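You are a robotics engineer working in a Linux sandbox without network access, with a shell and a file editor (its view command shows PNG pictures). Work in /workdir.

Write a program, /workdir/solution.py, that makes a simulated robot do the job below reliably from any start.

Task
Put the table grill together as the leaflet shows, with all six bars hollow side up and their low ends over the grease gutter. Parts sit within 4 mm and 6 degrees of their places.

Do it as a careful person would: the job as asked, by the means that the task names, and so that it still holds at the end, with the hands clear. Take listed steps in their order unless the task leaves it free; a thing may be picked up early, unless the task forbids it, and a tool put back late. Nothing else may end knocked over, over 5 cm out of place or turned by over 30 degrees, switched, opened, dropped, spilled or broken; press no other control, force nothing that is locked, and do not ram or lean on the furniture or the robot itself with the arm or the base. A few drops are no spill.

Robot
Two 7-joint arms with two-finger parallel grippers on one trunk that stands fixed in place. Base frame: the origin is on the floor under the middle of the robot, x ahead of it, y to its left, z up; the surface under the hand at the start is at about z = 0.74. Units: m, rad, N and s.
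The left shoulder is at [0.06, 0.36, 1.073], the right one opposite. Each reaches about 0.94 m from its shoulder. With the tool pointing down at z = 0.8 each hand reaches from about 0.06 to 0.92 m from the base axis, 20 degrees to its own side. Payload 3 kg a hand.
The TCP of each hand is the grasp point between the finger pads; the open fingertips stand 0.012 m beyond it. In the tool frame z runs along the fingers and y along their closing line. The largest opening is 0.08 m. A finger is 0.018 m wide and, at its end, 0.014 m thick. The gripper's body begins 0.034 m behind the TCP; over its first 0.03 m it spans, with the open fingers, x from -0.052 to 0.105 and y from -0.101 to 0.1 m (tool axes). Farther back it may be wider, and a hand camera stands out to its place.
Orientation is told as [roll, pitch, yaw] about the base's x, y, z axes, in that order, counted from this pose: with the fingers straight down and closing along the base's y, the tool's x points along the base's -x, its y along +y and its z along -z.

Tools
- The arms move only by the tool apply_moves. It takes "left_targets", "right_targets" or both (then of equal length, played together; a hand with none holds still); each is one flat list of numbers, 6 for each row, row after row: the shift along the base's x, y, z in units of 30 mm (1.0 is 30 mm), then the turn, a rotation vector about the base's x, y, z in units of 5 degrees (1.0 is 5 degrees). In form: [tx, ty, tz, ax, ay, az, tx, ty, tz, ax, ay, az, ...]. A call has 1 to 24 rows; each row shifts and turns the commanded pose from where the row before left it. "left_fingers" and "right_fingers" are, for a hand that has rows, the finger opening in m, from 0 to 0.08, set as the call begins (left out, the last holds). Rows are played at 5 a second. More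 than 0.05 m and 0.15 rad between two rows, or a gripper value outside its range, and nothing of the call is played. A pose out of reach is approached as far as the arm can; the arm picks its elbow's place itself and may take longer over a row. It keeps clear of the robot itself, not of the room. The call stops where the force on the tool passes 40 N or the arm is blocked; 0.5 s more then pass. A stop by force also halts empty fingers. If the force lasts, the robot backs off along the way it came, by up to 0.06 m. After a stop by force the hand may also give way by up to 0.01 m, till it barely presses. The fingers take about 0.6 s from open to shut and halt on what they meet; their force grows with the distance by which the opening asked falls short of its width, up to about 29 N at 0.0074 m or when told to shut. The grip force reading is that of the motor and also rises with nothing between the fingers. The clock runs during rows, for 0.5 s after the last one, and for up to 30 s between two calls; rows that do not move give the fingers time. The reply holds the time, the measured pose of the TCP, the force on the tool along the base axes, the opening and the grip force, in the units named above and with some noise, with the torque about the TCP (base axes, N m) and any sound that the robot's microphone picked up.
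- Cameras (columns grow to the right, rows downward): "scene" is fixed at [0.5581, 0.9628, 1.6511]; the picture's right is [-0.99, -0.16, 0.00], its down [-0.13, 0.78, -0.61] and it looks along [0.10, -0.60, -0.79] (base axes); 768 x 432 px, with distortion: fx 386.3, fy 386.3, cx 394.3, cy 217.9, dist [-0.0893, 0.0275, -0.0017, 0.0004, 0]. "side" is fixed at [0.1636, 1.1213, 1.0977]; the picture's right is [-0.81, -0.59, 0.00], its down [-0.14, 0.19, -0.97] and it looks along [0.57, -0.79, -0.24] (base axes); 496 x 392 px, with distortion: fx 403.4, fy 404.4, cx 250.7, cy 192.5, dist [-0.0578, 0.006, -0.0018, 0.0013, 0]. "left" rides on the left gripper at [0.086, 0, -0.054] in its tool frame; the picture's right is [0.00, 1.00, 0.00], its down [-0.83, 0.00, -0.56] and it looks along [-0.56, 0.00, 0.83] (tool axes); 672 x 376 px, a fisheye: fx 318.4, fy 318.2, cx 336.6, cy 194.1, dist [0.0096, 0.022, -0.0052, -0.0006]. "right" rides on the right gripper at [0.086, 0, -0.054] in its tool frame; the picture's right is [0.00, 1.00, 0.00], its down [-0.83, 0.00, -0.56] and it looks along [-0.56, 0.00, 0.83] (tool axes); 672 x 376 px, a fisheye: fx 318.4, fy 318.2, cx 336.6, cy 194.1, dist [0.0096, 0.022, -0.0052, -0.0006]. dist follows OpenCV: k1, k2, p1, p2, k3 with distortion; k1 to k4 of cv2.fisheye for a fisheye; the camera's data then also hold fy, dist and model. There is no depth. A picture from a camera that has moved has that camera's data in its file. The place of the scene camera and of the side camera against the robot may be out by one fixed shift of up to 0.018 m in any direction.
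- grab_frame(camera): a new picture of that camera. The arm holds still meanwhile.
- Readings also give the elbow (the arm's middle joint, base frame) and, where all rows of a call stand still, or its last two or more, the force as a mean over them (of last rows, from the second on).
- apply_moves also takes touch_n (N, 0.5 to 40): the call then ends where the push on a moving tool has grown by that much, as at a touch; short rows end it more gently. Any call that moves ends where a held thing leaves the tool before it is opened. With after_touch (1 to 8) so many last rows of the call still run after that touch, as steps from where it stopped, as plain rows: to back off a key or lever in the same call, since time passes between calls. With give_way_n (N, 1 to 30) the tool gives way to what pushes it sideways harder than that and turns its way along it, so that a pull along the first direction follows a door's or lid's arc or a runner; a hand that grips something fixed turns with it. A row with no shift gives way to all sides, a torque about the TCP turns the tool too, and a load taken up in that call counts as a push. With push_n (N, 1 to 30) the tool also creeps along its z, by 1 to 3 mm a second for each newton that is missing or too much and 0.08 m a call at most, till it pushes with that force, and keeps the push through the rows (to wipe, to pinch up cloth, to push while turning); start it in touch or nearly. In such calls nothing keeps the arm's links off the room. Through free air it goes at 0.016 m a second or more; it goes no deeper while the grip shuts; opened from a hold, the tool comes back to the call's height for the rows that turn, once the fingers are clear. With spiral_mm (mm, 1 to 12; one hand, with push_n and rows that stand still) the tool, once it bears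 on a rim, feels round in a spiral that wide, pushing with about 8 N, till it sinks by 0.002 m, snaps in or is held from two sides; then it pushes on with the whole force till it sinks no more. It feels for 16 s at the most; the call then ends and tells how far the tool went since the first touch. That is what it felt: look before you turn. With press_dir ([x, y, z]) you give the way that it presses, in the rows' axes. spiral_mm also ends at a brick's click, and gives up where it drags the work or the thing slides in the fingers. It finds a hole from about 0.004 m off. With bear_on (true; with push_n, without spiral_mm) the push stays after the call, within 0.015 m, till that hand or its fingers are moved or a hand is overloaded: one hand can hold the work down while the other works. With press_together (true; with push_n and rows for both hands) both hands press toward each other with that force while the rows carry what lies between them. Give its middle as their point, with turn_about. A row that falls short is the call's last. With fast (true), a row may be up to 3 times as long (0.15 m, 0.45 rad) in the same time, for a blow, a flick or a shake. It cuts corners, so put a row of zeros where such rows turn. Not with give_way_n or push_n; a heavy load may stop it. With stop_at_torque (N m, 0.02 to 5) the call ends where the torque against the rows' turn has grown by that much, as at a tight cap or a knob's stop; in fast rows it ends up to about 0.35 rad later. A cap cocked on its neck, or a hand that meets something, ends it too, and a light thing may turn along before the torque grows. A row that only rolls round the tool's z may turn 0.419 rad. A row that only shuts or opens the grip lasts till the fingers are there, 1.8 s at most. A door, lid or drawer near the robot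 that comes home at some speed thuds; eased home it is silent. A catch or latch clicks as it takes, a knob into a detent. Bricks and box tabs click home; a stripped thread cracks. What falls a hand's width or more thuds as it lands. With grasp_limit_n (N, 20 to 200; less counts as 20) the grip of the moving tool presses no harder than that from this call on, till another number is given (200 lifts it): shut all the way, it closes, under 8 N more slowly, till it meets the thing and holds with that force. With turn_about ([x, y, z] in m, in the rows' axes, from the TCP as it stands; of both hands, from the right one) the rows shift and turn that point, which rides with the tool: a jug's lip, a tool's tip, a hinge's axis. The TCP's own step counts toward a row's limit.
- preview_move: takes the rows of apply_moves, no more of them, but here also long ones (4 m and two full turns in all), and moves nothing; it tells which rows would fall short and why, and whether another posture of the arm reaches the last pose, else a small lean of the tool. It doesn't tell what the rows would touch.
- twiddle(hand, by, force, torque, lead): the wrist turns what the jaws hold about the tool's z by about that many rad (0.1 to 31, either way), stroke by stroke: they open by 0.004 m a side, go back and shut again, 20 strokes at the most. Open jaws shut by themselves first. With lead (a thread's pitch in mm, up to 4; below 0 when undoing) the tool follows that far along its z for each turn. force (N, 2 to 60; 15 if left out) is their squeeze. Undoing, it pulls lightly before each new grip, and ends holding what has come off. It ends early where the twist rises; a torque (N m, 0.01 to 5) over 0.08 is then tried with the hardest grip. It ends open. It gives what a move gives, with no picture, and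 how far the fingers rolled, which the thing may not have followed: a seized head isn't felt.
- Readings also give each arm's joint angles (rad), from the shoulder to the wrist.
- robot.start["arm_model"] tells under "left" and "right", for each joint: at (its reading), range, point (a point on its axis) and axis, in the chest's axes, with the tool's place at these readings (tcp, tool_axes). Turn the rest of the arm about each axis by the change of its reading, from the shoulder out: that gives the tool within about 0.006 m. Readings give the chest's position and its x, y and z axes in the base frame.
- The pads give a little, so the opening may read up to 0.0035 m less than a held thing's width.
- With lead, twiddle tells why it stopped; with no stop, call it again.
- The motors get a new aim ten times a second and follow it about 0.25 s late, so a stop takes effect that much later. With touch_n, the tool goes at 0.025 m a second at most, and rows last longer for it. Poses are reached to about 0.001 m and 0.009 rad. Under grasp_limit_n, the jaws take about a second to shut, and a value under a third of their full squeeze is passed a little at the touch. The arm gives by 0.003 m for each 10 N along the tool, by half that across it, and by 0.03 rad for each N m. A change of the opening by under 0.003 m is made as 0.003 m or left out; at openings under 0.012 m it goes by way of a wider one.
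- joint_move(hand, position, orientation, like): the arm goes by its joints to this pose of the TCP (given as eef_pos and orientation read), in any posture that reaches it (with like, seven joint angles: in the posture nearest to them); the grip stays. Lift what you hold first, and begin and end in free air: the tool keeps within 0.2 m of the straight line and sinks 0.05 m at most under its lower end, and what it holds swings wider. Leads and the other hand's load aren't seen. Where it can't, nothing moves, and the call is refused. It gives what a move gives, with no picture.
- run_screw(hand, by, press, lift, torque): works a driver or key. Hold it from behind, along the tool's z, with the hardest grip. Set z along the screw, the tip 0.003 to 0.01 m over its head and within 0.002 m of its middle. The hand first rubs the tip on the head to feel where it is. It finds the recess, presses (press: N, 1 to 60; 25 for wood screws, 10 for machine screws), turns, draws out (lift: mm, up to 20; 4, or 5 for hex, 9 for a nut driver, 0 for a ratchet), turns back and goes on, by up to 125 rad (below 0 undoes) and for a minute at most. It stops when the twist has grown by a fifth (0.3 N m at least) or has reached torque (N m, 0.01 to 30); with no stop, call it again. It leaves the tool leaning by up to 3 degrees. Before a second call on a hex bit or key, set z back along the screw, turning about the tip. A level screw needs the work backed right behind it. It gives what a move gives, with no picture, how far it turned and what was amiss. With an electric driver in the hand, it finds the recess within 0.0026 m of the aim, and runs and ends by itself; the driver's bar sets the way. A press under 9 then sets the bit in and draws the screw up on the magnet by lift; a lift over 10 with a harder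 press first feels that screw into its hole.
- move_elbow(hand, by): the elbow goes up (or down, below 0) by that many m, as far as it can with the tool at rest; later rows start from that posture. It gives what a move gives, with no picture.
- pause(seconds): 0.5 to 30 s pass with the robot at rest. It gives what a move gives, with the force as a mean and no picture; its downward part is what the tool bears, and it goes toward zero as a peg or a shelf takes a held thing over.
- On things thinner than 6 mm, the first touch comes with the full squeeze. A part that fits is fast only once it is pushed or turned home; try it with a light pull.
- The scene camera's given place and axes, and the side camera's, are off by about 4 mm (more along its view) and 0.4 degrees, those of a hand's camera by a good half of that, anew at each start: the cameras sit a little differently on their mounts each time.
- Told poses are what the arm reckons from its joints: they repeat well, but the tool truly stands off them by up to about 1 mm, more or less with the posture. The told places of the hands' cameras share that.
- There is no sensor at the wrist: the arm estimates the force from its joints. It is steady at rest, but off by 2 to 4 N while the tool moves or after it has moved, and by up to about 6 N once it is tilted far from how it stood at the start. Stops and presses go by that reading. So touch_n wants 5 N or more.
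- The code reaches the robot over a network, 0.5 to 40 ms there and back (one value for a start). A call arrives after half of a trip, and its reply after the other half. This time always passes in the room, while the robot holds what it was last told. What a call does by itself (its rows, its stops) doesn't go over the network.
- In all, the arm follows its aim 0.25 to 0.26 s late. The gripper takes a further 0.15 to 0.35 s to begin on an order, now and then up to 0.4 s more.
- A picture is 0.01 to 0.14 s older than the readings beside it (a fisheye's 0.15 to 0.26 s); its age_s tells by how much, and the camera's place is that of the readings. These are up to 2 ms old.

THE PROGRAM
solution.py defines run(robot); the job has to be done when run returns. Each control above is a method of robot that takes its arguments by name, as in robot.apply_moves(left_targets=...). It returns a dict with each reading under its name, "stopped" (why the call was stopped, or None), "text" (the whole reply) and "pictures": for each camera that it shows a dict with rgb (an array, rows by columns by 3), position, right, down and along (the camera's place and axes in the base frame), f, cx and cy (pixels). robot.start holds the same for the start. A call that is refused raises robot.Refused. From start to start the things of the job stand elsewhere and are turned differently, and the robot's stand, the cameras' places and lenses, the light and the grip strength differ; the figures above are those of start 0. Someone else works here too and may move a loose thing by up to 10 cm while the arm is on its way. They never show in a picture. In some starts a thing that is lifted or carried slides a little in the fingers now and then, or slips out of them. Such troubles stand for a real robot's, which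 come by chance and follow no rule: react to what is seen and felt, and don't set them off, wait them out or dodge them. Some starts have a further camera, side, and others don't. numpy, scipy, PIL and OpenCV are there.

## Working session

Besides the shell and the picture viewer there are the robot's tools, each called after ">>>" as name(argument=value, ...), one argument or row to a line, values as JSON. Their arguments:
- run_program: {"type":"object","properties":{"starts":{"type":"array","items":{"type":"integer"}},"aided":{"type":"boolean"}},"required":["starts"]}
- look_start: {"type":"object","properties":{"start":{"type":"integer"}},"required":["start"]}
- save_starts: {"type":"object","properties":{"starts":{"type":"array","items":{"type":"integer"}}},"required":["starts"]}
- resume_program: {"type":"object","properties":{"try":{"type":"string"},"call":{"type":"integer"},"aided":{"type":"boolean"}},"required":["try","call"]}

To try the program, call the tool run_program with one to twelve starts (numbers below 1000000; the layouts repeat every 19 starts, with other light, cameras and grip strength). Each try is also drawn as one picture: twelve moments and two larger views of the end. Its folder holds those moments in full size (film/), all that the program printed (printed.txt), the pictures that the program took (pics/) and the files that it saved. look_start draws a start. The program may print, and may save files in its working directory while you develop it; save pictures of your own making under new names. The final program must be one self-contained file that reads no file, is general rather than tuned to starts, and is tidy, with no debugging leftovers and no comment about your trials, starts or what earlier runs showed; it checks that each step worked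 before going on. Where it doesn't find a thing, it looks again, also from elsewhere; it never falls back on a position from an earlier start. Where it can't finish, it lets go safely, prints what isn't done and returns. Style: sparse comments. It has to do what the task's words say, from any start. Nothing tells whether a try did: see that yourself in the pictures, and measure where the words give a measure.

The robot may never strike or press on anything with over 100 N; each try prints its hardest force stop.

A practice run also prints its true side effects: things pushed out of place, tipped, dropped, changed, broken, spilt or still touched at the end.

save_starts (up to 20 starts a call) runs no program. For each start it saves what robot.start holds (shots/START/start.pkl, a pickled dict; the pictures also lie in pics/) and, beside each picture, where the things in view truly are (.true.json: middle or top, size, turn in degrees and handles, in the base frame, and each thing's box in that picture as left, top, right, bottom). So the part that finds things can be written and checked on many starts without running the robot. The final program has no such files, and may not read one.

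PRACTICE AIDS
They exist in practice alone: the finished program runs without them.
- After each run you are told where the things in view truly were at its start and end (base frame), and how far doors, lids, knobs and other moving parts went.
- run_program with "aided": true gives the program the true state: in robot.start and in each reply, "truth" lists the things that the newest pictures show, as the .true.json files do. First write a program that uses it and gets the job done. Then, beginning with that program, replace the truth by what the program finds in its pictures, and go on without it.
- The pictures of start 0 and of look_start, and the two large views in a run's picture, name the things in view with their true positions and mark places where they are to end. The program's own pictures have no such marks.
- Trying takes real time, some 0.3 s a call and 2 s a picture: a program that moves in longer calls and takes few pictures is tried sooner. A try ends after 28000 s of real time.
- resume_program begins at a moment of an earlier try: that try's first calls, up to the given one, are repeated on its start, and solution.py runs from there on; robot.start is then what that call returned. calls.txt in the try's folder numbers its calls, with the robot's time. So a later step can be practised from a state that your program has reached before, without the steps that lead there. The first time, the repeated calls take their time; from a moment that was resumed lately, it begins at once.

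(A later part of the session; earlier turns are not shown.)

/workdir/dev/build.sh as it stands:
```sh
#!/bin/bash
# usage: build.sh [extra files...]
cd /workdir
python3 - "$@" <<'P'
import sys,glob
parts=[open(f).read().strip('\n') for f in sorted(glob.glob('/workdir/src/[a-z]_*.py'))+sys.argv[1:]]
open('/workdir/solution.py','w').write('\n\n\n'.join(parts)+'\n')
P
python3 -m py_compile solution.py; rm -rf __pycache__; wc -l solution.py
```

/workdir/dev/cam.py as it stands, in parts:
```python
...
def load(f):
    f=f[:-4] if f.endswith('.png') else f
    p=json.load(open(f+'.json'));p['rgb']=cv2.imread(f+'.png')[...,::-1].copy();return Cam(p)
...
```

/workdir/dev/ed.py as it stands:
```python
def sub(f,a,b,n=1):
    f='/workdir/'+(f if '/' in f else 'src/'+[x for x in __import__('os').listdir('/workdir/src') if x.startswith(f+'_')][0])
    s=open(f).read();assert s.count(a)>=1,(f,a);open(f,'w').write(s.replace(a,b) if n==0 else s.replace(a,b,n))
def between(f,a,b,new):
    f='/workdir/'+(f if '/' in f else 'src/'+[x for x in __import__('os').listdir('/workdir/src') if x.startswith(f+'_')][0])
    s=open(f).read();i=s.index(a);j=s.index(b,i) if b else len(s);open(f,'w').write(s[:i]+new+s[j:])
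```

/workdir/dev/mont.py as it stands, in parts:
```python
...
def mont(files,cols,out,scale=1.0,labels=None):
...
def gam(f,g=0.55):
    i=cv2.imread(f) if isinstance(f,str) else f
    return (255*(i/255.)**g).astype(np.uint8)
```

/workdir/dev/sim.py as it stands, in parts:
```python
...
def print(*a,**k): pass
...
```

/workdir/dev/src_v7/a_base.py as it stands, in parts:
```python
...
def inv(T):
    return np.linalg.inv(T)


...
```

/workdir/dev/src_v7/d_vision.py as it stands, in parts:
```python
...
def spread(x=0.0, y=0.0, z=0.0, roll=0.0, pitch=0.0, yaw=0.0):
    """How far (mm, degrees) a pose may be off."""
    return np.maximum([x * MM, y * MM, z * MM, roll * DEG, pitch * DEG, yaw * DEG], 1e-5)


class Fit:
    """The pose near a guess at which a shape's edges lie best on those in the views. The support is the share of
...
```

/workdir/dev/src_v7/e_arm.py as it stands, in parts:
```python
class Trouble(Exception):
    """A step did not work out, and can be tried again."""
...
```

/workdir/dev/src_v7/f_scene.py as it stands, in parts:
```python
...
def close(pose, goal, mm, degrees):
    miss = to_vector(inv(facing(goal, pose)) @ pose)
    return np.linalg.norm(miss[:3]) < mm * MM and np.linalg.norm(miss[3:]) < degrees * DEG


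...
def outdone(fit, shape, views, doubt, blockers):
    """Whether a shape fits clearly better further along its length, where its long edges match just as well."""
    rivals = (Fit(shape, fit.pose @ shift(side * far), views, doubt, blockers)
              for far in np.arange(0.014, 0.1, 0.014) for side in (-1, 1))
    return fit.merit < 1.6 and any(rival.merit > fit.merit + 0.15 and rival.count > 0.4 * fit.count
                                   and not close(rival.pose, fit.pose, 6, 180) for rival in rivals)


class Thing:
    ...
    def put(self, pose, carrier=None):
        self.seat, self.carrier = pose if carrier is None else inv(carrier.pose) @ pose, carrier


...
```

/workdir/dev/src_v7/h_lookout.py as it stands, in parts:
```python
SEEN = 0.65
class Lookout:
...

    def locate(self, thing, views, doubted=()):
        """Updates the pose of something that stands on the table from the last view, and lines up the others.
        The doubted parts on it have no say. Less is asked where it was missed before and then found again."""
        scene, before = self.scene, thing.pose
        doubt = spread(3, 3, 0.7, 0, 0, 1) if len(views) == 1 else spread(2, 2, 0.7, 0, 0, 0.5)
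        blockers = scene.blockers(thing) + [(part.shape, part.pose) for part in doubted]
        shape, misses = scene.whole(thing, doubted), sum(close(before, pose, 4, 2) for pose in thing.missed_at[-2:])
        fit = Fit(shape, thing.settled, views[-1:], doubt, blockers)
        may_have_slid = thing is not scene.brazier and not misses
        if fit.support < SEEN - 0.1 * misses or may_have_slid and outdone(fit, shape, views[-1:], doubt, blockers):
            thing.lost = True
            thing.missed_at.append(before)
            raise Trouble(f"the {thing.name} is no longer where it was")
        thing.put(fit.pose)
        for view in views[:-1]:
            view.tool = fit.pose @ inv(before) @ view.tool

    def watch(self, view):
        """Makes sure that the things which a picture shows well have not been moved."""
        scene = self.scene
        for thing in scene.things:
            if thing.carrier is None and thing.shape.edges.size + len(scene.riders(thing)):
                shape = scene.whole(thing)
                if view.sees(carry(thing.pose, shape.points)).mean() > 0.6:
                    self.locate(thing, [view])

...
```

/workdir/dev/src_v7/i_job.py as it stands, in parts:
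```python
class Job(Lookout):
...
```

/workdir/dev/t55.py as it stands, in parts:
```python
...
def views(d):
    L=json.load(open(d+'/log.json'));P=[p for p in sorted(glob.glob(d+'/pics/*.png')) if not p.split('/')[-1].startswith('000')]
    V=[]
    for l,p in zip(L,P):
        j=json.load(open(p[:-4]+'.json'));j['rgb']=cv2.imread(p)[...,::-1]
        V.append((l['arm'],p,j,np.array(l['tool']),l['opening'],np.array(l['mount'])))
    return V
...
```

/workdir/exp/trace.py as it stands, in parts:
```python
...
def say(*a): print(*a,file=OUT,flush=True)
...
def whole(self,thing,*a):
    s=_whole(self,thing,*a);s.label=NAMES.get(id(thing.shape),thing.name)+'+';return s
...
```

```bash
cd /workdir && ls runs/071_start376 runs/071_start376/pics | head -120; sed -n 88,135p runs/071_start376/calls.txt; cat dev/mont.py; cat dev/mkresume.py
```

```text
runs/071_start376:
calls.txt
film
film.png
pics
printed.txt
solution.py

runs/071_start376/pics:
000_left.json
000_left.png
000_right.json
000_right.png
000_scene.json
000_scene.png
000_side.json
000_side.png
001_left.json
001_left.png
002_right.json
002_right.png
006_left.json
006_left.png
008_left.json
008_left.png
010_left.json
010_left.png
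014_right.json
014_right.png
017_right.json
017_right.png
019_right.json
019_right.png
023_left.json
023_left.png
027_right.json
027_right.png
031_left.json
031_left.png
034_left.json
034_left.png
037_left.json
037_left.png
040_left.json
040_left.png
044_left.json
044_left.png
051_left.json
051_left.png
055_left.json
055_left.png
059_left.json
059_left.png
064_left.json
064_left.png
066_left.json
066_left.png
070_left.json
070_left.png
078_left.json
078_left.png
081_left.json
081_left.png
085_left.json
085_left.png
089_left.json
089_left.png
092_left.json
092_left.png
095_left.json
095_left.png
102_left.json
102_left.png
106_left.json
106_left.png
109_left.json
109_left.png
114_left.json
114_left.png
116_left.json
116_left.png
120_left.json
120_left.png
122_left.json
122_left.png
124_left.json
124_left.png
126_left.json
126_left.png
130_right.json
130_right.png
134_left.json
134_left.png
136_left.json
136_left.png
138_left.json
138_left.png
142_right.json
142_right.png
145_left.json
145_left.png
147_left.json
147_left.png
150_left.json
150_left.png
153_right.json
153_right.png
157_left.json
157_left.png
159_left.json
159_left.png
161_left.json
161_left.png
165_right.json
165_right.png
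168_left.json
168_left.png
170_left.json
170_left.png
172_left.json
88 186.8 s grab_frame
89 188.8 s apply_moves
90 191.1 s apply_moves
91 193.2 s apply_moves
92 193.2 s grab_frame
93 196.2 s apply_moves
94 196.2 s grab_frame
95 198.0 s apply_moves
96 204.3 s apply_moves
97 204.3 s grab_frame
98 207.4 s apply_moves
99 207.5 s grab_frame
100 209.4 s apply_moves
101 209.4 s grab_frame
102 212.8 s apply_moves
103 212.8 s grab_frame
104 220.3 s apply_moves
105 225.9 s apply_moves
106 225.9 s grab_frame
107 231.0 s apply_moves
108 234.5 s apply_moves
109 234.5 s grab_frame
110 236.5 s apply_moves
111 236.5 s grab_frame
112 239.3 s apply_moves
113 239.3 s grab_frame
114 246.2 s apply_moves
115 251.0 s apply_moves
116 251.0 s grab_frame
117 256.1 s apply_moves
118 259.6 s apply_moves
119 259.6 s grab_frame
120 261.6 s apply_moves
121 261.6 s grab_frame
122 264.3 s apply_moves
123 264.4 s grab_frame
124 271.1 s apply_moves
125 275.9 s apply_moves
126 275.9 s grab_frame
127 281.0 s apply_moves
128 284.5 s apply_moves
129 284.5 s grab_frame
130 286.2 s apply_moves
131 286.2 s grab_frame
132 289.0 s apply_moves
133 289.0 s grab_frame
134 295.7 s apply_moves
135 300.5 s apply_moves
import cv2,numpy as np,sys
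def mont(files,cols,out,scale=1.0,labels=None):
    ims=[cv2.imread(f) if isinstance(f,str) else f for f in files]
    ims=[cv2.resize(i,None,fx=scale,fy=scale,interpolation=cv2.INTER_AREA if scale<1 else cv2.INTER_CUBIC) for i in ims]
    h=max(i.shape[0] for i in ims);w=max(i.shape[1] for i in ims)
    rows=(len(ims)+cols-1)//cols
    M=np.zeros((rows*h,cols*w,3),np.uint8)
    for k,i in enumerate(ims):
        r,c=divmod(k,cols);M[r*h:r*h+i.shape[0],c*w:c*w+i.shape[1]]=i
        if labels: cv2.putText(M,str(labels[k]),(c*w+5,r*h+20),0,0.6,(0,255,255),2)
    cv2.imwrite(out,M)
def gam(f,g=0.55):
    i=cv2.imread(f) if isinstance(f,str) else f
    return (255*(i/255.)**g).astype(np.uint8)
import sys,json,glob,pickle
d=glob.glob('/workdir/runs/'+sys.argv[1]+'*')[0];call=int(sys.argv[2])
s=[x for x in json.load(open(d+'/snaps.json')) if x['call']<=call][-1]
n=int(d.split('start')[-1].split('_')[0])
st=pickle.load(open(f'/workdir/shots/{n%19}/start.pkl','rb'))
import numpy as np
def plain(x):
    if isinstance(x,dict): return {k:plain(v) for k,v in x.items()}
    if isinstance(x,(list,tuple,np.ndarray)): return [plain(v) for v in x]
    return x.item() if hasattr(x,'item') else x
s['extra']=s.get('extra') or {k:plain(st[k]) for k in ('arm_model','chest position')}
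open('/workdir/exp/state.py','w').write('STATE='+repr(s)+'''
def restore(self):
    if not JOB: JOB.append(self)
    S=self.scene;S.front=tuple(STATE['front']);T=list(S.things);self.overview=True
    if not STATE.get('v'): T[1],T[2]=T[2],T[1]
    for a,m in zip(self.arms,STATE['mounts']): a.mount[:]=m
    for t,d in zip(T,STATE['things']):
        c=d['carrier'];t.seat=d['seat'] and np.array(d['seat']);t.place=d['place'];t.lost=d['lost']
        if d.get('flat'): t.become(FLAT_KIND)
        t.carrier=None if c is None else {a.name:a for a in self.arms}[c] if isinstance(c,str) else T[c]
    for k in ('goal','origin'):
        b=STATE.get(k)
        if b: setattr(self,k,Berth(np.array(b[0]),None if b[1] is None else T[b[1]],b[2]))
    self.arranged=True
    if 'after_restore' in globals(): after_restore(self)
Job.survey=restore
_spy=Spy.__init__
def spy(s,r):
    _spy(s,r);s.start=dict(STATE['extra'],**r.start);NCALL[0]=%d
    s.start['pictures']={a:r.grab_frame(camera=a)['pictures'][a] for a in ('left','right')}
Spy.__init__=spy
'''%call)
print('snapshot at call',s['call'])
```

```bash
cd /workdir && cat src/d_vision.py; cat exp/common.py exp/trace.py
```

```text
class View:
    """A hand camera's picture. The mount is that camera's pose in the tool frame."""

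    def __init__(self, picture, tool, opening, mount):
        self.focal = np.array([picture["f"], picture.get("fy", picture["f"])])
        self.centre = np.array([picture["cx"], picture["cy"]])
        self.dist = np.array(picture["dist"], float)
        self.tool, self.opening, self.mount = tool, opening, mount
        self.hand, self.load = hand_shape(opening), []
        self.image = cv2.GaussianBlur(np.asarray(picture["rgb"], np.float32), (0, 0), 0.5)

    @property
    def pose(self):
        return self.tool @ self.mount

    @property
    def eye(self):
        return self.pose[:3, 3]

    def project(self, points):
        c = carry(inv(self.pose), points)
        r = np.maximum(np.hypot(c[..., 0], c[..., 1]), 1e-9)
        angle = np.arctan2(r, c[..., 2])
        a2, k = np.minimum(angle, 1.4) ** 2, self.dist
        bent = angle * (1 + a2 * (k[0] + a2 * (k[1] + a2 * (k[2] + a2 * k[3]))))
        return c[..., :2] * (bent / r)[..., None] * self.focal + self.centre

    def inside(self, pixels, border=5):
        size = np.array(self.image.shape[1::-1])
        within = ((pixels > border) & (pixels < size - 1 - border)).all(-1)
        return within & (np.linalg.norm((pixels - self.centre) / self.focal, axis=-1) < 1.05)

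    def sees(self, points, blockers=()):
        seen = self.inside(self.project(points))
        for shape, pose in [(self.hand, self.tool), *blockers, *self.load]:
            back, margin = inv(pose), 1.5 * MM * (shape is self.hand)
            seen[seen] = ~shape.cuts(carry(back, self.eye), carry(back, points[seen]), far=0.985, margin=margin)
        return seen

    def sample(self, pixels):
        if pixels.size == 0:
            return np.zeros(pixels.shape[:-1] + (3,), np.float32)
        return cv2.remap(self.image, pixels.astype(np.float32), None, cv2.INTER_LINEAR,
                         borderMode=cv2.BORDER_REPLICATE)


class Profiles:
    """A picture's contrast across expected edges. Offsets count in pixels, or in grains where those look larger."""

    STEP = 0.5

    def __init__(self, view, points, tangents, outward, radius, grain=0.0):
        self.points, self.pixels = points, view.project(points)
        slopes = np.stack([view.project(points + 1e-5 * e) - self.pixels for e in np.eye(3)], 2) / 1e-5
        along = unit(np.einsum("nij,nj->ni", slopes, tangents))
        across = along[:, ::-1] * (1, -1)
        gain = np.einsum("ni,nij->nj", across, slopes)
        sign = np.where((gain * outward).sum(1) < 0, -1, 1)[:, None]
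        scale = np.maximum(grain * np.linalg.norm(gain, axis=1, keepdims=True), 1.0)
        self.across, self.gain = across * sign * scale, gain * sign / scale
        self.offsets = np.arange(-radius - 2, radius + 2.1, self.STEP)
        line = self.pixels[:, None] + self.offsets[:, None] * self.across[:, None]
        profile = sum(view.sample(line + d * along[:, None]) for d in (-1.5, 0, 1.5)) / 3
        self.slope = gaussian_filter1d(profile, 1.0, axis=1, order=1, mode="nearest") / self.STEP
        self.strength = np.linalg.norm(self.slope, axis=2)
        level = gaussian_filter1d(np.linalg.norm(profile, axis=2), 3.0, axis=1, mode="nearest")
        self.contrast = self.strength / (level + 40) * view.inside(line, 2)
        self.peak = np.zeros(self.strength.shape, bool)
        self.peak[:, 1:-1] = (self.strength[:, 1:-1] > self.strength[:, :-2]) & (np.diff(self.strength)[:, 1:] <= 0)
        self.weight = np.ones(len(points))

    def expect(self, shade, otherwise):
        """Plays down edges that do not get brighter (1) or darker (-1) outwards as they should."""
        self.contrast *= np.where(shade[:, None] * self.slope.sum(2) < 0, otherwise, 1.0)

    def motion(self, frame):
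        """The edges' shift for each component of a small move of the points, in that frame."""
        gain = self.gain @ frame[:3, :3]
        return np.c_[gain, np.cross(carry(inv(frame), self.points), gain)]

    def nearest(self, radius):
        """Offset and quality (0 to 1) of the best edge near each sample."""
        s = self.strength
        quality = np.clip((self.contrast - 0.015) / 0.06, 0, 1) * (self.peak & (np.abs(self.offsets) <= radius))
        merit = quality * (1 + 2 * np.minimum(self.contrast, 0.3)) * (1 - 0.6 * np.abs(self.offsets) / radius)
        rows, best = np.arange(len(s)), np.clip(merit.argmax(1), 1, s.shape[1] - 2)
        a, b, c = s[rows, best - 1], s[rows, best], s[rows, best + 1]
        fine = np.clip(0.5 * (a - c) / np.minimum(a - 2 * b + c, -1e-6), -0.5, 0.5)
        return self.offsets[best] + fine * self.STEP, quality[rows, best]

    def matches(self):
        found, quality = self.nearest(2.0)
        return np.minimum(2 * quality, 1) * (np.abs(found) < 1.5)


class Edges(Profiles):
    """The profiles of those edges of a shape that a view shows."""

    GRAIN = 0.6 * MM

    def __init__(self, view, shape, pose, radius, blockers=()):
        eye = carry(inv(pose), view.eye)
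        sight = unit(shape.points - eye)
        facing1, facing2 = -(sight * shape.n1).sum(1), -(sight * shape.n2).sum(1)
        contour = np.minimum(facing1, facing2) < 0.03
        lifted = shape.points + 0.3 * MM * (shape.n1 + shape.n2)
        keep = (np.maximum(facing1, facing2) > 0.03) & (np.abs((sight * shape.tangents).sum(1)) < 0.95)
        keep[keep] = view.sees(carry(pose, lifted[keep]), blockers)
        keep[keep] = ~shape.cuts(eye, lifted[keep])
        outward, R = shape.n2 + np.where(contour, 1, -1)[:, None] * shape.n1, pose[:3, :3].T
        super().__init__(view, carry(pose, shape.points[keep]), shape.tangents[keep] @ R, outward[keep] @ R, radius,
                         self.GRAIN)
        self.outline = contour[keep] & ~shape.cuts(eye, lifted[keep], 1.0, 9.0)
        shade = np.where(self.outline, *shape.shades[keep].T)
        self.weight = np.where(self.outline | (shade != 0), 1.0, np.where(contour[keep], 0.5, 0.3))
        self.expect(shade, 0.35)


def best_move(profiles, motion, spread):
    """The small move, of about that spread, that lays the most expected edges on edges of the pictures."""
    contrast = np.vstack([p.contrast * p.peak for p in profiles])
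    merit = 2 * np.clip((contrast - 0.012) / 0.04, 0, 1) * (1 + np.minimum(contrast, 0.3))
    merit *= np.concatenate([p.weight for p in profiles])[:, None]
    merit[:, [0, -1]] = 0
    every = slice(None, None, 1 + len(merit) // 700)
    merit, motion = merit[every].astype(np.float32), (motion[every] / Profiles.STEP).astype(np.float32)
    rows, middle = np.arange(len(merit)), merit.shape[1] // 2
    random = np.random.default_rng(0)
    sweeps = (np.linspace(-4, 4, 81)[:, None, None] * np.eye(6)).reshape(-1, 6)
    seeds = np.zeros((1, 6))
    for scale, blur in ((1.2, 4.0), (0.35, 2.6), (0.15, 1.8), (0.06, 1.6)):
        bell = -0.5 * (np.arange(-10, 11)[None] / blur) ** 2
        table = np.exp(grey_dilation(np.log(merit + 1e-6), structure=bell))
        for moves in (np.repeat(seeds, 2400 // len(seeds), 0) + scale * random.normal(size=(2400, 6)), None):
            moves = np.vstack([seeds, seeds[0] + sweeps if moves is None else moves])
            offsets = (moves * spread).astype(np.float32) @ motion.T
            columns = np.clip((offsets + middle + 0.5).astype(int), 0, 2 * middle)
            score = table[rows, columns].sum(1) - (moves ** 2).sum(1)
            seeds = moves[np.argsort(-score)[:24]]
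    return seeds[0] * spread


def solve(profiles, motion, radius, spread, offset):
    """A robust step towards the nearest edges, held back by the spread round an earlier estimate."""
    found, quality = map(np.concatenate, zip(*[p.nearest(radius) for p in profiles]))
    quality = quality * np.concatenate([p.weight for p in profiles])
    step, prior = np.zeros(6), np.diag(spread ** -2.0)
    for _ in range(4):
        weight = quality / (1 + ((found - motion @ step) / (0.45 * radius)) ** 2) ** 2
        normal = motion.T @ (motion * weight[:, None]) + prior
        step = np.linalg.solve(normal, motion.T @ (weight * found) - prior @ offset)
    return step


def spread(x=0.0, y=0.0, z=0.0, roll=0.0, pitch=0.0, yaw=0.0):
    """How far (mm, degrees) a pose may be off."""
    return np.maximum([x * MM, y * MM, z * MM, roll * DEG, pitch * DEG, yaw * DEG], 1e-5)


class Fit:
    """The pose near a guess at which a shape's edges lie best on those in the views. The support is the share of
    edges found; the merit adds that share among the edges that fix the shape lengthwise."""

    def __init__(self, shape, guess, views, doubt, blockers=(), reach=16, pivot=np.eye(4)):
        self.pose, self.support, self.merit, self.count = guess, 0.0, 0.0, 0
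        for radius in (reach, 3.0, 2.5, 2.0, 2.0):
            edges = [Edges(view, shape, self.pose, radius, blockers) for view in views]
            motion = np.vstack([e.motion(self.pose @ pivot) for e in edges])
            if len(motion) < 12:
                return
            if radius == reach:
                step = best_move(edges, motion, doubt)
            else:
                step = solve(edges, motion, radius, doubt, to_vector(inv(guess @ pivot) @ self.pose @ pivot))
            self.pose = self.pose @ pivot @ from_vector(step) @ inv(pivot)
        weights, matches = np.hstack([(e.weight, e.matches()) for e in edges])
        crossing = weights * np.abs(np.concatenate([unit(e.gain) for e in edges]) @ self.pose[:3, 0])
        self.count, self.support = weights.sum(), weights @ matches / weights.sum()
        self.merit = self.support + (crossing @ matches + 0.5) / (crossing.sum() + 1)


def calibrate(views):
    """Corrects a hand camera's mount from where the fingertips show. Tells whether they were found."""
    mount, told, error = views[0].mount, views[0].mount.copy(), np.zeros(6)
    doubt = spread(3, 3, 4, 0.15, 0.15, 0.15)
    for radius, share in ((44, 1.0), (12, 0.4), (3.0, None), (2.0, None), (1.5, None)):
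        profiles = []
        for view in views:
            points, tangents, outward = fingertip_edges(view.opening)
            axes = view.tool[:3, :3].T
            profiles.append(Profiles(view, carry(view.tool, points), tangents @ axes, outward @ axes, radius))
            profiles[-1].expect(outward.any(1), 0.2)
        motion = -np.vstack([p.motion(view.pose) for p, view in zip(profiles, views)])
        error += best_move(profiles, motion, share * doubt) if share else solve(profiles, motion, radius, doubt, error)
        mount[:] = told @ from_vector(error)
    return np.mean([p.matches() for p in profiles]) > 0.8


class Plan:
    """Maps of edge directions on level planes over the table, in which shapes are searched for."""

    CELL = 0.003
    BINS = 12

    def __init__(self, views, low=(0.40, -0.60), high=(1.10, 0.95)):
        self.views, self.low = views, np.array(low)
        self.size = ((np.array(high) - low) / self.CELL).astype(int)
        self.maps = {}

    def level(self, z):
        if z not in self.maps:
            x, y = (self.low[i] + (np.arange(2 * self.size[i]) - 0.5) * self.CELL / 2 for i in (0, 1))
            grid = np.stack(np.broadcast_arrays(x[:, None], y[None], z), -1)
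            total, seen = np.zeros((self.BINS, *self.size), np.float32), np.zeros(self.size, np.float32)
            for view in self.views:
                pixels = view.project(grid)
                flat = cv2.GaussianBlur(view.sample(pixels), (0, 0), 0.6)
                gx, gy = (cv2.Sobel(flat, cv2.CV_32F, *d) / 8 for d in ((0, 1), (1, 0)))
                xx, yy, xy = (cv2.blur((a * b).sum(2), (2, 2)) for a, b in ((gx, gx), (gy, gy), (gx, gy)))
                contrast = ((xx - yy) ** 2 + 4 * xy ** 2) ** 0.25 / (np.linalg.norm(flat, axis=2) + 40)
                merit, double = np.sqrt(np.clip((contrast - 0.015) / 0.1, 0, 1)), np.arctan2(2 * xy, xx - yy)
                coarse = grid[::8, ::8]
                shown = view.sees(coarse.reshape(-1, 3)).reshape(coarse.shape[:2])
                trust = shown * (view.eye[2] - z) ** 2 / ((coarse - view.eye) ** 2).sum(2) ** 2
                trust = cv2.resize(cv2.erode(trust.astype(np.float32), None), tuple(self.size[::-1]))
                for k in range(self.BINS):
                    agree = np.clip((np.cos(double - 2 * np.pi * k / self.BINS) - 0.6) / 0.3, 0, 1)
                    total[k] += trust * cv2.dilate(merit * agree, np.ones((4, 4)))[1::2, 1::2]
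                seen += trust
            self.maps[z] = np.pad(total / (seen + 0.1), ((0, 0), (70, 70), (70, 70)))
        return self.maps[z]

    def candidates(self, shape, rest, count, allowed):
        """Likely poses of a shape that lies in the rest pose, shifted and turned on the table."""
        points, tangents = carry(rest, shape.points), shape.tangents @ rest[:3, :3].T
        rising = np.maximum(shape.n1 @ rest[2, :3], shape.n2 @ rest[2, :3])
        top = (rising > 0.5) & (np.abs(tangents[:, 2]) < 0.3) & (points[:, 2] > (points[:, 2].max() + TABLE_Z) / 2)
        chosen = np.flatnonzero(top)
        chosen = chosen[np.linspace(0, len(chosen) - 1, min(len(chosen), 110)).astype(int)]
        maps = [self.level(round(float(z) / 0.004) * 0.004) for z in points[chosen, 2]]
        normals = np.arctan2(tangents[chosen, 0], -tangents[chosen, 1])
        best, best_yaw = np.zeros(self.size, np.float32), np.zeros(self.size, np.float32)
        for yaw in np.arange(0, 2 * np.pi, 3 * DEG):
            cells = np.round(carry(turn(z=yaw), points[chosen])[:, :2] / self.CELL).astype(int) + 70
            bins = np.round((normals + yaw) / np.pi * self.BINS).astype(int) % self.BINS
            score = np.zeros(self.size, np.float32)
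            for level, k, (i, j) in zip(maps, bins, cells):
                score += level[k, i:i + self.size[0], j:j + self.size[1]]
            best_yaw[score > best] = yaw
            np.maximum(best, score, out=best)
        poses = []
        peaks = np.argwhere((best == cv2.dilate(best, np.ones((7, 7)))) & (best > 0.25 * len(chosen)))
        for cell in peaks[np.argsort(-best[tuple(peaks.T)])][:300]:
            pose = shift(*(self.low + cell * self.CELL)) @ turn(z=float(best_yaw[tuple(cell)])) @ rest
            if len(poses) < count and allowed(pose):
                poses.append(pose)
        return poses


def table_front(views):
    """The table's front edge as (x at y = 0, slope), from the step in hue between floor and table."""
    x, y = np.arange(0.36, 0.80, 0.002), np.linspace(-0.3, 0.7, 41)
    slopes = np.linspace(-0.2, 0.2, 41)
    score = np.zeros((len(slopes), len(x)))
    for view, (i, slope) in itertools.product(views, enumerate(slopes)):
        grid = np.stack(np.broadcast_arrays(x[:, None] + slope * y, y, TABLE_Z - 0.035), -1)
        pixels = view.project(grid)
        colour = view.sample(pixels) + 8
        step = gaussian_filter1d(np.log(colour[..., 1] / colour[..., 0]), 2.0, axis=0, order=1)
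        score[i] += (np.clip(step, -0.03, 0.03) * view.inside(pixels, 12)).sum(1)
    i, j = np.unravel_index(score.argmax(), score.shape)
    return x[j], slopes[i]


np.set_printoptions(suppress=True,precision=1,linewidth=200)
RAIL_SET = joined([(RAIL_STAND, np.eye(4))] + [(RAIL, seat) for seat in RAIL_SEATS])
BAR_SET = joined([(BAR_STAND, np.eye(4))] + [(BAR, seat) for seat in BAR_SEATS])
def yaw_of(T): return np.arctan2(T[1, 0], T[0, 0])
def tpose(c,yaw,z=0.74): return shift(c[0],c[1],z)@turn(z=yaw*DEG)
def things(robot,cams=('scene',)):
    T=[]
    for c in cams: T+=robot.grab_frame(camera=c).get('truth',[])
    return T
def truelayout(T0):
    T=[]
    for t in T0:
        if not any(o['name']==t['name'] and o['centre']==t['centre'] for o in T): T.append(t)
    g=lambda n:[t for t in T if t['name']==n];L={}
    t=g('table brazier')[0];L['brazier']=tpose(t['centre'],t['yaw'])@shift(y=0.018)
    t=g('coal pan')[0];L['pan']=tpose(t['centre'],t['yaw'])
    t=g('grease gutter')[0];L['gutter']=tpose(t['centre'],t['yaw'])
    r=g('notched rail');L['rails']=tpose(np.mean([t['centre'] for t in r],0),r[0]['yaw'])
    r=g('grill bar');L['bars']=tpose(np.mean([t['centre'] for t in r],0),r[0]['yaw']+90)
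    return L
def fmt(T):
    v=to_vector(T);return '%s %s'%((v[:3]/MM).round(1),(v[3:]/DEG).round(1))
def grip(x,y,z,tilt): return shift(x*MM,y*MM,z*MM)@turn(y=tilt*DEG)@DOWNWARD
import json,pickle
LOG=[]
_look=Arm.look
def look(self):
    v=_look(self);LOG.append(dict(arm=self.name,tool=self.pose.tolist(),opening=self.opening,mount=self.mount.tolist()));json.dump(LOG,open('log.json','w'));return v
Arm.look=look
import time,traceback
T0=time.time()
_Fit=Fit.__init__
NAMES={id(BRAZIER):'brazier',id(PAN):'pan',id(GUTTER):'gutter',id(RAIL):'rail',id(FLAT_RAIL):'flat',id(BAR):'bar',id(BAR_SET):'barset',id(RAIL_SET):'railset'}
OUT=open('trace.txt','w')
JOB=[]
NCALL=[0]
def say(*a): print(*a,file=OUT,flush=True)
_whole=Scene.whole
def whole(self,thing,*a):
    s=_whole(self,thing,*a);s.label=NAMES.get(id(thing.shape),thing.name)+'+';return s
Scene.whole=whole
def finit(self,shape,guess,views,doubt,*a,**k):
    _Fit(self,shape,guess,views,doubt,*a,**k)
    name=getattr(shape,'label',None) or NAMES.get(id(shape),'set')
    say('     fit',name,'v',[getattr(v,'n',-1) for v in views],'d',fmt(inv(guess)@self.pose),'sup %.2f n %d'%(self.support,self.count),'m %.2f'%self.merit)
    FITS.append(dict(shape=name.rstrip('+'),views=[getattr(v,'n',-1) for v in views],pose=self.pose.tolist(),support=float(self.support)));json.dump(FITS,open('fits.json','w'))
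FITS=[]
Fit.__init__=finit
_look2=Arm.look
def look2(self):
    v=_look2(self);v.n=len(LOG)-1
    if TRUTH:
        LOG[-1]['truth']=[[t['name'],t['centre'],t['yaw'],t.get('tilt'),t.get('foot_top_z')] for t in TRUTH[0]]
        for p in (JOB[0].scene.riders(self) if JOB and JOB[0].scene else []):
            c=[t for t in TRUTH[0] if p.name.split()[-1] in t['name']]
            mid=carry(p.pose,[0,0,p.kind.top/2])
            if c: t=min(c,key=lambda t:np.linalg.norm(t['centre']-mid));c=np.array(t['centre']);say('   truth held',v.n,p.name,(carry(inv(self.pose),c)/MM).round(1),'off',(((c-mid)@p.pose[:3,:3])/MM).round(1),'tilt',t['tilt'],'h',round((t['foot_top_z'][1]-t['foot_top_z'][0])/MM))
    return v
TRUTH=[]
Arm.look=look2
_play=Arm.play
def play(self,poses,opening=None,touch=None):
    ok=_play(self,poses,opening,touch)
    e=inv(poses[-1])@self.pose
    if not ok or opening is not None or touch or np.linalg.norm(e[:3,3])>0.0015: say('       play',NCALL[0],self.name,'ok' if ok else 'STOP',touch,'miss',fmt(e),'F',FORCE.get(self.name),'w %.1f'%(self.opening/MM))
    return ok
Arm.play=play
def show(x):
    if isinstance(x,Berth): return 'berth(%s %s %s)'%(x.carrier and x.carrier.name,x.place,fmt(x.seat))
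    if isinstance(x,list): return str([show(y) for y in x])
    return x.name if hasattr(x,'name') else fmt(x) if isinstance(x,np.ndarray) and x.shape==(4,4) else str(x)[:30]
def snapshot():
    j=JOB[0]
    if j.scene.front is None: return
    S=j.scene;idx={id(t):i for i,t in enumerate(S.things)};idx.update({id(a):a.name for a in j.arms})
    SNAPS.append(dict(v=1,call=NCALL[0],view=len(LOG),front=list(S.front),mounts=[a.mount.tolist() for a in j.arms],things=[dict(seat=None if t.seat is None else t.seat.tolist(),carrier=idx.get(id(t.carrier)),place=t.place,lost=bool(t.lost),flat=t.flat) for t in S.things]))
    for k in ('goal','origin'):
        b=getattr(j,k,None);SNAPS[-1][k]=b and [b.seat.tolist(),idx.get(id(b.carrier)),b.place and int(b.place)]
    r=j.arms[0].robot.start;SNAPS[-1]['extra']=json.loads(json.dumps({k:r[k] for k in ('arm_model','chest position')},default=lambda a:a.tolist()))
    json.dump(SNAPS,open('snaps.json','w'))
SNAPS=[];Q={};FORCE={}
def traced(name):
    f=getattr(Job,name)
    def g(self,*a,**k):
        if not JOB: JOB.append(self)
        say(name,' '.join(show(x) for x in a),'call %d t %.0f cpu %.0f'%(NCALL[0],time.time()-T0,time.process_time()),'q',*[np.round(q,1) for q in Q.values()]);snapshot()
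        try: return f(self,*a,**k)
        except (Trouble,Stuck) as e:
            if not hasattr(e,'said'): e.said=1;say('!!',type(e).__name__,e)
            raise
        finally:
            if name=='inspect':
                for p in a[1]:
                    if p.place is not None: say('  => error',p.name,p.place,fmt(min((inv(p.kind.places[p.place])@p.seat@h for h in HALF_TURNS),key=lambda T:-T[0,0])))
    setattr(Job,name,g)
for n in ('survey','find','pick','place','let_go','inspect','drag','arrange','finish','nudge','adjust','draw_out','put_back','hand_over'):
    if hasattr(Job,n): traced(n)
class Spy:
    def __init__(s,r): s.r=r;s.start=r.start;s.Refused=r.Refused
    def __getattr__(s,n):
        f=getattr(s.r,n)
        def g(**k):
            NCALL[0]+=1;r=f(**k)
            if 'truth' in r and n=='grab_frame': TRUTH[:]=[r['truth']]
            Q.update({a:r[a+'_joint angles'] for a in ('left','right') if a+'_joint angles' in r})
            FORCE.update({a:np.array(r[a+'_contact_force']) for a in ('left','right') if a+'_contact_force' in r})
            if r.get('stopped'): say('       stopped',NCALL[0],str(r['stopped'])[:200])
            for l in r.get('text','').split('\n'):
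                if any(w in l.lower() for w in ('sound','thud','click','hear','short')): say('       text',NCALL[0],l[:200])
            return r
        return g
_run=run
def run(robot):
    try: _run(Spy(robot))
    except Exception: say(traceback.format_exc());print(traceback.format_exc()[-300:])
    print('real %.0f cpu %.0f'%(time.time()-T0,time.process_time()))
```

```bash
cd /workdir/dev && python3 - <<'P'
from mont import *
import json
d='/workdir/runs/071_start376/pics/'
N=['116_left','120_left','122_left','124_left','126_left','130_right','134_left','136_left']
mont([gam(d+n+'.png',0.7) for n in N],2,'m1.png',1.0,N)
for n in N: j=json.load(open(d+n+'.json'));print(n,j['position'],j['along'])
P
sed -n 70,106p ../runs/071_start376/calls.txt | tr '\n' ';'
```

```text
116_left [0.6076, 0.311, 1.0147] [0.3234, 0.0641, -0.944]
120_left [0.5435, 0.3107, 0.8409] [0.5481, 0.1154, -0.8284]
122_left [0.5902, 0.2627, 1.0929] [0.3298, 0.0002, -0.944]
124_left [0.5904, 0.3828, 1.0932] [0.3305, 0.0002, -0.9438]
126_left [0.6756, 0.2656, 1.0341] [0.3299, 0.0004, -0.944]
130_right [0.7739, -0.0685, 1.0226] [-0.0168, 0.7558, -0.6546]
134_left [0.6631, 0.2065, 1.0928] [0.329, 0.0003, -0.9444]
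136_left [0.6643, 0.3262, 1.093] [0.3294, -0.0002, -0.9442]
70 156.6 s apply_moves;71 156.6 s grab_frame;72 159.6 s apply_moves;73 159.6 s grab_frame;74 161.4 s apply_moves;75 166.5 s apply_moves;76 166.5 s grab_frame;77 167.8 s apply_moves;78 170.1 s apply_moves;79 171.8 s apply_moves;80 174.7 s apply_moves;81 178.8 s apply_moves;82 178.8 s grab_frame;83 180.3 s apply_moves;84 183.1 s apply_moves;85 183.1 s grab_frame;86 184.5 s apply_moves;87 186.8 s apply_moves;88 186.8 s grab_frame;89 188.8 s apply_moves;90 191.1 s apply_moves;91 193.2 s apply_moves;92 193.2 s grab_frame;93 196.2 s apply_moves;94 196.2 s grab_frame;95 198.0 s apply_moves;96 204.3 s apply_moves;97 204.3 s grab_frame;98 207.4 s apply_moves;99 207.5 s grab_frame;100 209.4 s apply_moves;101 209.4 s grab_frame;102 212.8 s apply_moves;103 212.8 s grab_frame;104 220.3 s apply_moves;105 225.9 s apply_moves;106 225.9 s grab_frame;
```

View /workdir/dev/m1.png

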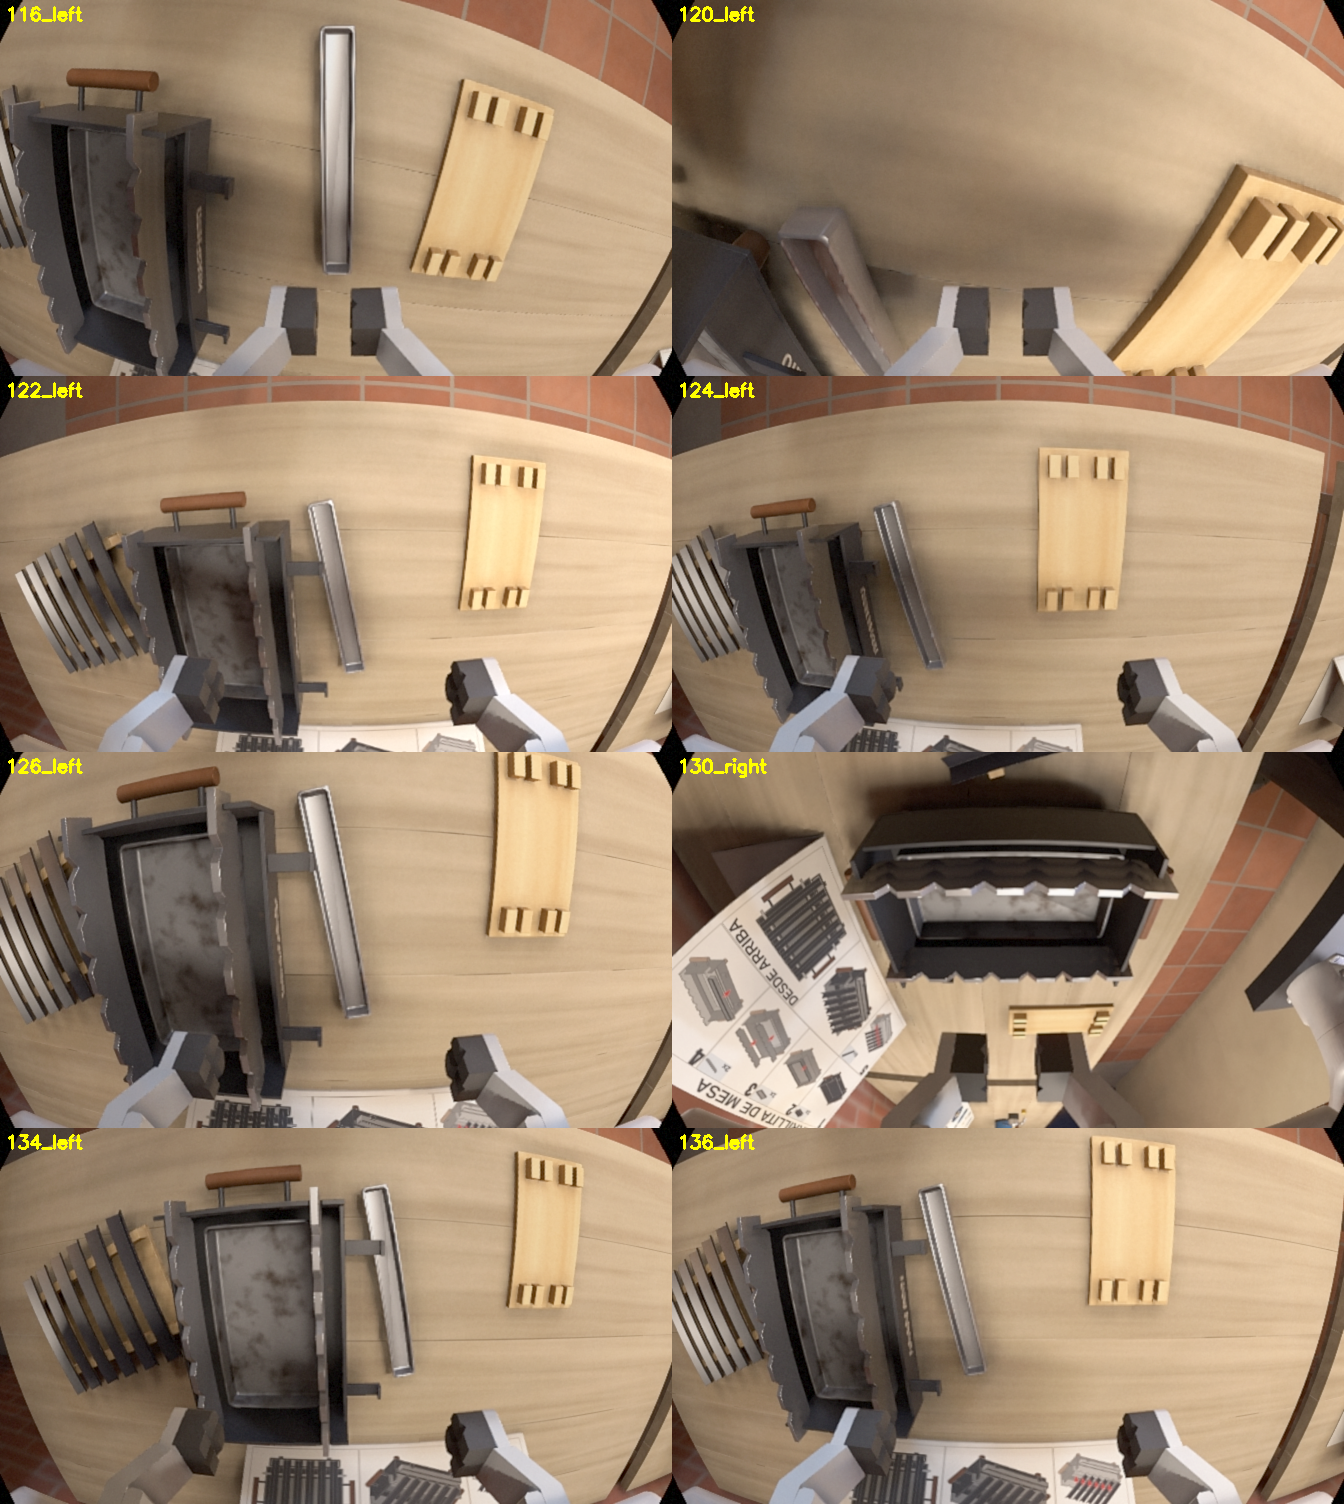

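```bash
cd /workdir/dev && cat > t76.py <<'P'
import glob,re,collections,numpy as np
D=collections.defaultdict(list)
for f in sorted(glob.glob('/workdir/runs/0[4-7]*/trace.txt')):
    act=None;seen=set()
    for l in open(f):
        if l[0].isalpha(): act=l.split()[0]
        m=re.match(r'\s+fit (.*)\+ v \[(\d+)\].*sup (\S+) n (\d+)',l)
        if m and act!='find' and (m[1],m[2]) not in seen:
            seen.add((m[1],m[2]));D[m[1],act].append((int(m[4]),float(m[3]),f.split('/')[-2],m[2]))
for k,v in sorted(D.items()):
    v.sort();print(k,len(v),'median',v[len(v)//2][0],[x[:2] for x in v[:7]])
P
python3 t76.py
```

```text
('bar stand', 'drag') 16 median 346 [(232, 0.9), (245, 0.96), (254, 0.94), (271, 0.93), (283, 0.95), (289, 0.93), (300, 0.93)]
('bar stand', 'draw_out') 3 median 412 [(294, 0.96), (412, 0.9), (416, 0.9)]
('bar stand', 'pick') 306 median 163 [(30, 0.97), (37, 0.99), (37, 1.0), (39, 0.9), (40, 0.76), (41, 0.83), (46, 0.8)]
('bar stand', 'place') 6 median 338 [(308, 0.98), (335, 0.94), (337, 0.96), (338, 0.98), (415, 0.91), (470, 0.94)]
('brazier', 'adjust') 2 median 494 [(236, 0.98), (494, 0.96)]
('brazier', 'drag') 177 median 276 [(60, 0.99), (74, 0.97), (74, 0.97), (77, 0.94), (78, 0.96), (79, 0.99), (80, 0.94)]
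('brazier', 'draw_out') 5 median 313 [(249, 0.91), (291, 0.92), (313, 0.9), (333, 0.89), (349, 0.91)]
('brazier', 'inspect') 244 median 594 [(216, 0.89), (216, 0.95), (217, 0.94), (218, 0.96), (221, 0.98), (223, 0.96), (224, 0.97)]
('brazier', 'nudge') 4 median 446 [(414, 0.95), (423, 0.88), (446, 0.91), (515, 0.96)]
('brazier', 'place') 670 median 305 [(22, 1.0), (23, 0.99), (32, 0.94), (51, 0.9), (51, 0.9), (52, 0.96), (52, 0.99)]
('flat', 'draw_out') 12 median 188 [(136, 0.93), (139, 0.9), (143, 0.86), (144, 0.86), (144, 0.89), (187, 0.87), (188, 0.89)]
('flat', 'pick') 10 median 168 [(111, 0.92), (115, 0.89), (117, 0.93), (119, 0.92), (120, 0.89), (168, 0.97), (172, 0.96)]
('gutter', 'drag') 30 median 199 [(27, 1.0), (37, 1.0), (124, 0.82), (127, 0.84), (130, 0.88), (133, 0.85), (144, 0.95)]
('gutter', 'draw_out') 10 median 187 [(118, 0.94), (121, 0.94), (145, 0.96), (145, 1.0), (184, 0.9), (187, 0.86), (200, 0.76)]
('gutter', 'pick') 101 median 178 [(72, 0.99), (82, 0.88), (87, 0.96), (89, 0.9), (89, 0.94), (92, 0.87), (94, 0.88)]
('pan', 'drag') 3 median 298 [(298, 0.99), (298, 0.99), (309, 0.95)]
('pan', 'draw_out') 1 median 167 [(167, 0.96)]
('pan', 'pick') 99 median 212 [(117, 0.97), (118, 0.97), (130, 0.95), (162, 0.29), (163, 0.94), (165, 0.92), (166, 0.88)]
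('pan', 'place') 7 median 231 [(178, 0.77), (180, 0.94), (212, 0.7), (231, 0.81), (233, 0.91), (241, 0.81), (260, 0.83)]
('rail', 'drag') 1 median 198 [(198, 0.48)]
('rail', 'pick') 16 median 187 [(118, 0.91), (144, 0.64), (148, 0.04), (183, 0.03), (183, 0.04), (185, 0.03), (185, 0.04)]
('rail stand', 'drag') 11 median 384 [(236, 0.86), (260, 0.9), (277, 0.91), (282, 0.75), (317, 0.76), (384, 0.93), (431, 0.92)]
('rail stand', 'draw_out') 9 median 195 [(139, 0.94), (160, 0.9), (163, 0.98), (165, 0.86), (195, 0.9), (203, 0.83), (216, 0.81)]
('rail stand', 'pick') 220 median 266 [(157, 0.96), (158, 0.96), (159, 0.96), (160, 0.96), (162, 0.92), (163, 0.71), (164, 0.95)]
('rail stand', 'place') 11 median 424 [(276, 0.89), (322, 0.92), (347, 0.93), (366, 0.91), (419, 0.92), (424, 0.9), (426, 0.83)]
```

```bash
cd /workdir/dev && python3 - <<'P'
from ed import *
between('h','    def locate(self','    def watch(self','''    def locate(self, thing, views, doubted=()):
        """Updates the pose of something that stands on the table from the last view, and lines up the others.
        The doubted parts on it have no say. Less is asked where it was missed before and then found again."""
        scene, before = self.scene, thing.pose
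        doubt = spread(3, 3, 0.7, 0, 0, 1) if len(views) == 1 else spread(2, 2, 0.7, 0, 0, 0.5)
        blockers = scene.blockers(thing) + [(part.shape, part.pose) for part in doubted]
        shape, misses = scene.whole(thing, doubted), sum(close(before, pose, 4, 2) for pose in thing.missed_at[-2:])
        fit = Fit(shape, thing.settled, views[-1:], doubt, blockers)
        seen, may_have_slid = fit.support > SEEN - 0.1 * misses, thing is not scene.brazier and not misses
        hidden = fit.count < 20 or misses == 2 and not seen
        if hidden:
            return
        if not seen or may_have_slid and outdone(fit, shape, views[-1:], doubt, blockers):
            thing.lost = True
            thing.missed_at.append(before)
            raise Trouble(f"the {thing.name} is no longer where it was")
        thing.put(fit.pose)
        for view in views[:-1]:
            view.tool = fit.pose @ inv(before) @ view.tool

''')
P
cat > ../exp/x22.py <<'P'
_survey=Job.survey
def survey(self):
    _survey(self);S=self.scene
    for p,k in zip(S.parts[:3],(0,0,1)): p.seat,p.carrier,p.place,p.lost=p.kind.places[k],S.brazier,k,False
    S.brazier.seat=None
Job.survey=survey
def blockers(self,*seen):
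    return [(t.shape,t.pose) for t in self.things if not t.held and not any(o and (o.lost or o in seen) for o in (t,t.carrier))]
P
cd .. && dev/build.sh exp/common.py exp/trace.py exp/fresh.py exp/x22.py
```

```text
1848 solution.py
```

>>> resume_program(
  try="071_start376",
  call=102,
)

```text
start 376: the program ran to its end; ended at 693 s after 245 calls; force stops 0; side effects: none; picture: runs/072_start376/film.png
truly, at the start (base frame, m): table brazier middle [0.768, 0.149, 0.789], turned -179.0 degrees; coal pan middle [0.715, 0.683, 0.754], turned -110.0 degrees; grease gutter middle [0.665, 0.321, 0.75], turned -168.0 degrees; notched rail middle [0.666, 0.49, 0.771], turned 1.0 degrees; notched rail middle [0.667, 0.44, 0.771], turned 1.0 degrees; grill bar middle [0.731, -0.021, 0.769], turned -71.0 degrees; grill bar middle [0.744, -0.059, 0.769], turned -71.0 degrees; grill bar middle [0.757, -0.096, 0.769], turned -71.0 degrees; grill bar middle [0.77, -0.134, 0.769], turned -71.0 degrees; grill bar middle [0.783, -0.172, 0.769], turned -71.0 degrees; grill bar middle [0.796, -0.21, 0.769], turned -71.0 degrees; slotted block middle [0.667, 0.465, 0.752], turned -89.0 degrees; notched block middle [0.763, -0.115, 0.754], turned -71.0 degrees
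truly, at the end (base frame, m): table brazier middle [0.651, 0.183, 0.789], turned -179.0 degrees; coal pan middle [0.66, 0.167, 0.778], turned -178.0 degrees; grease gutter middle [0.65, 0.265, 0.808], turned -178.0 degrees; notched rail middle [0.654, 0.106, 0.831], turned 1.0 degrees; notched rail middle [0.649, 0.225, 0.823], turned 1.0 degrees; grill bar middle [0.705, 0.18, 0.846], turned -178.0 degrees; grill bar middle [0.741, 0.18, 0.846], turned -178.0 degrees; grill bar middle [0.561, 0.175, 0.846], turned 2.0 degrees; grill bar middle [0.597, 0.177, 0.846], turned 2.0 degrees; grill bar middle [0.633, 0.177, 0.846], turned 2.0 degrees; grill bar middle [0.669, 0.178, 0.846], turned 2.0 degrees; slotted block middle [0.667, 0.464, 0.752], turned -89.0 degrees
The grill is put together.
real 629 cpu 48
```

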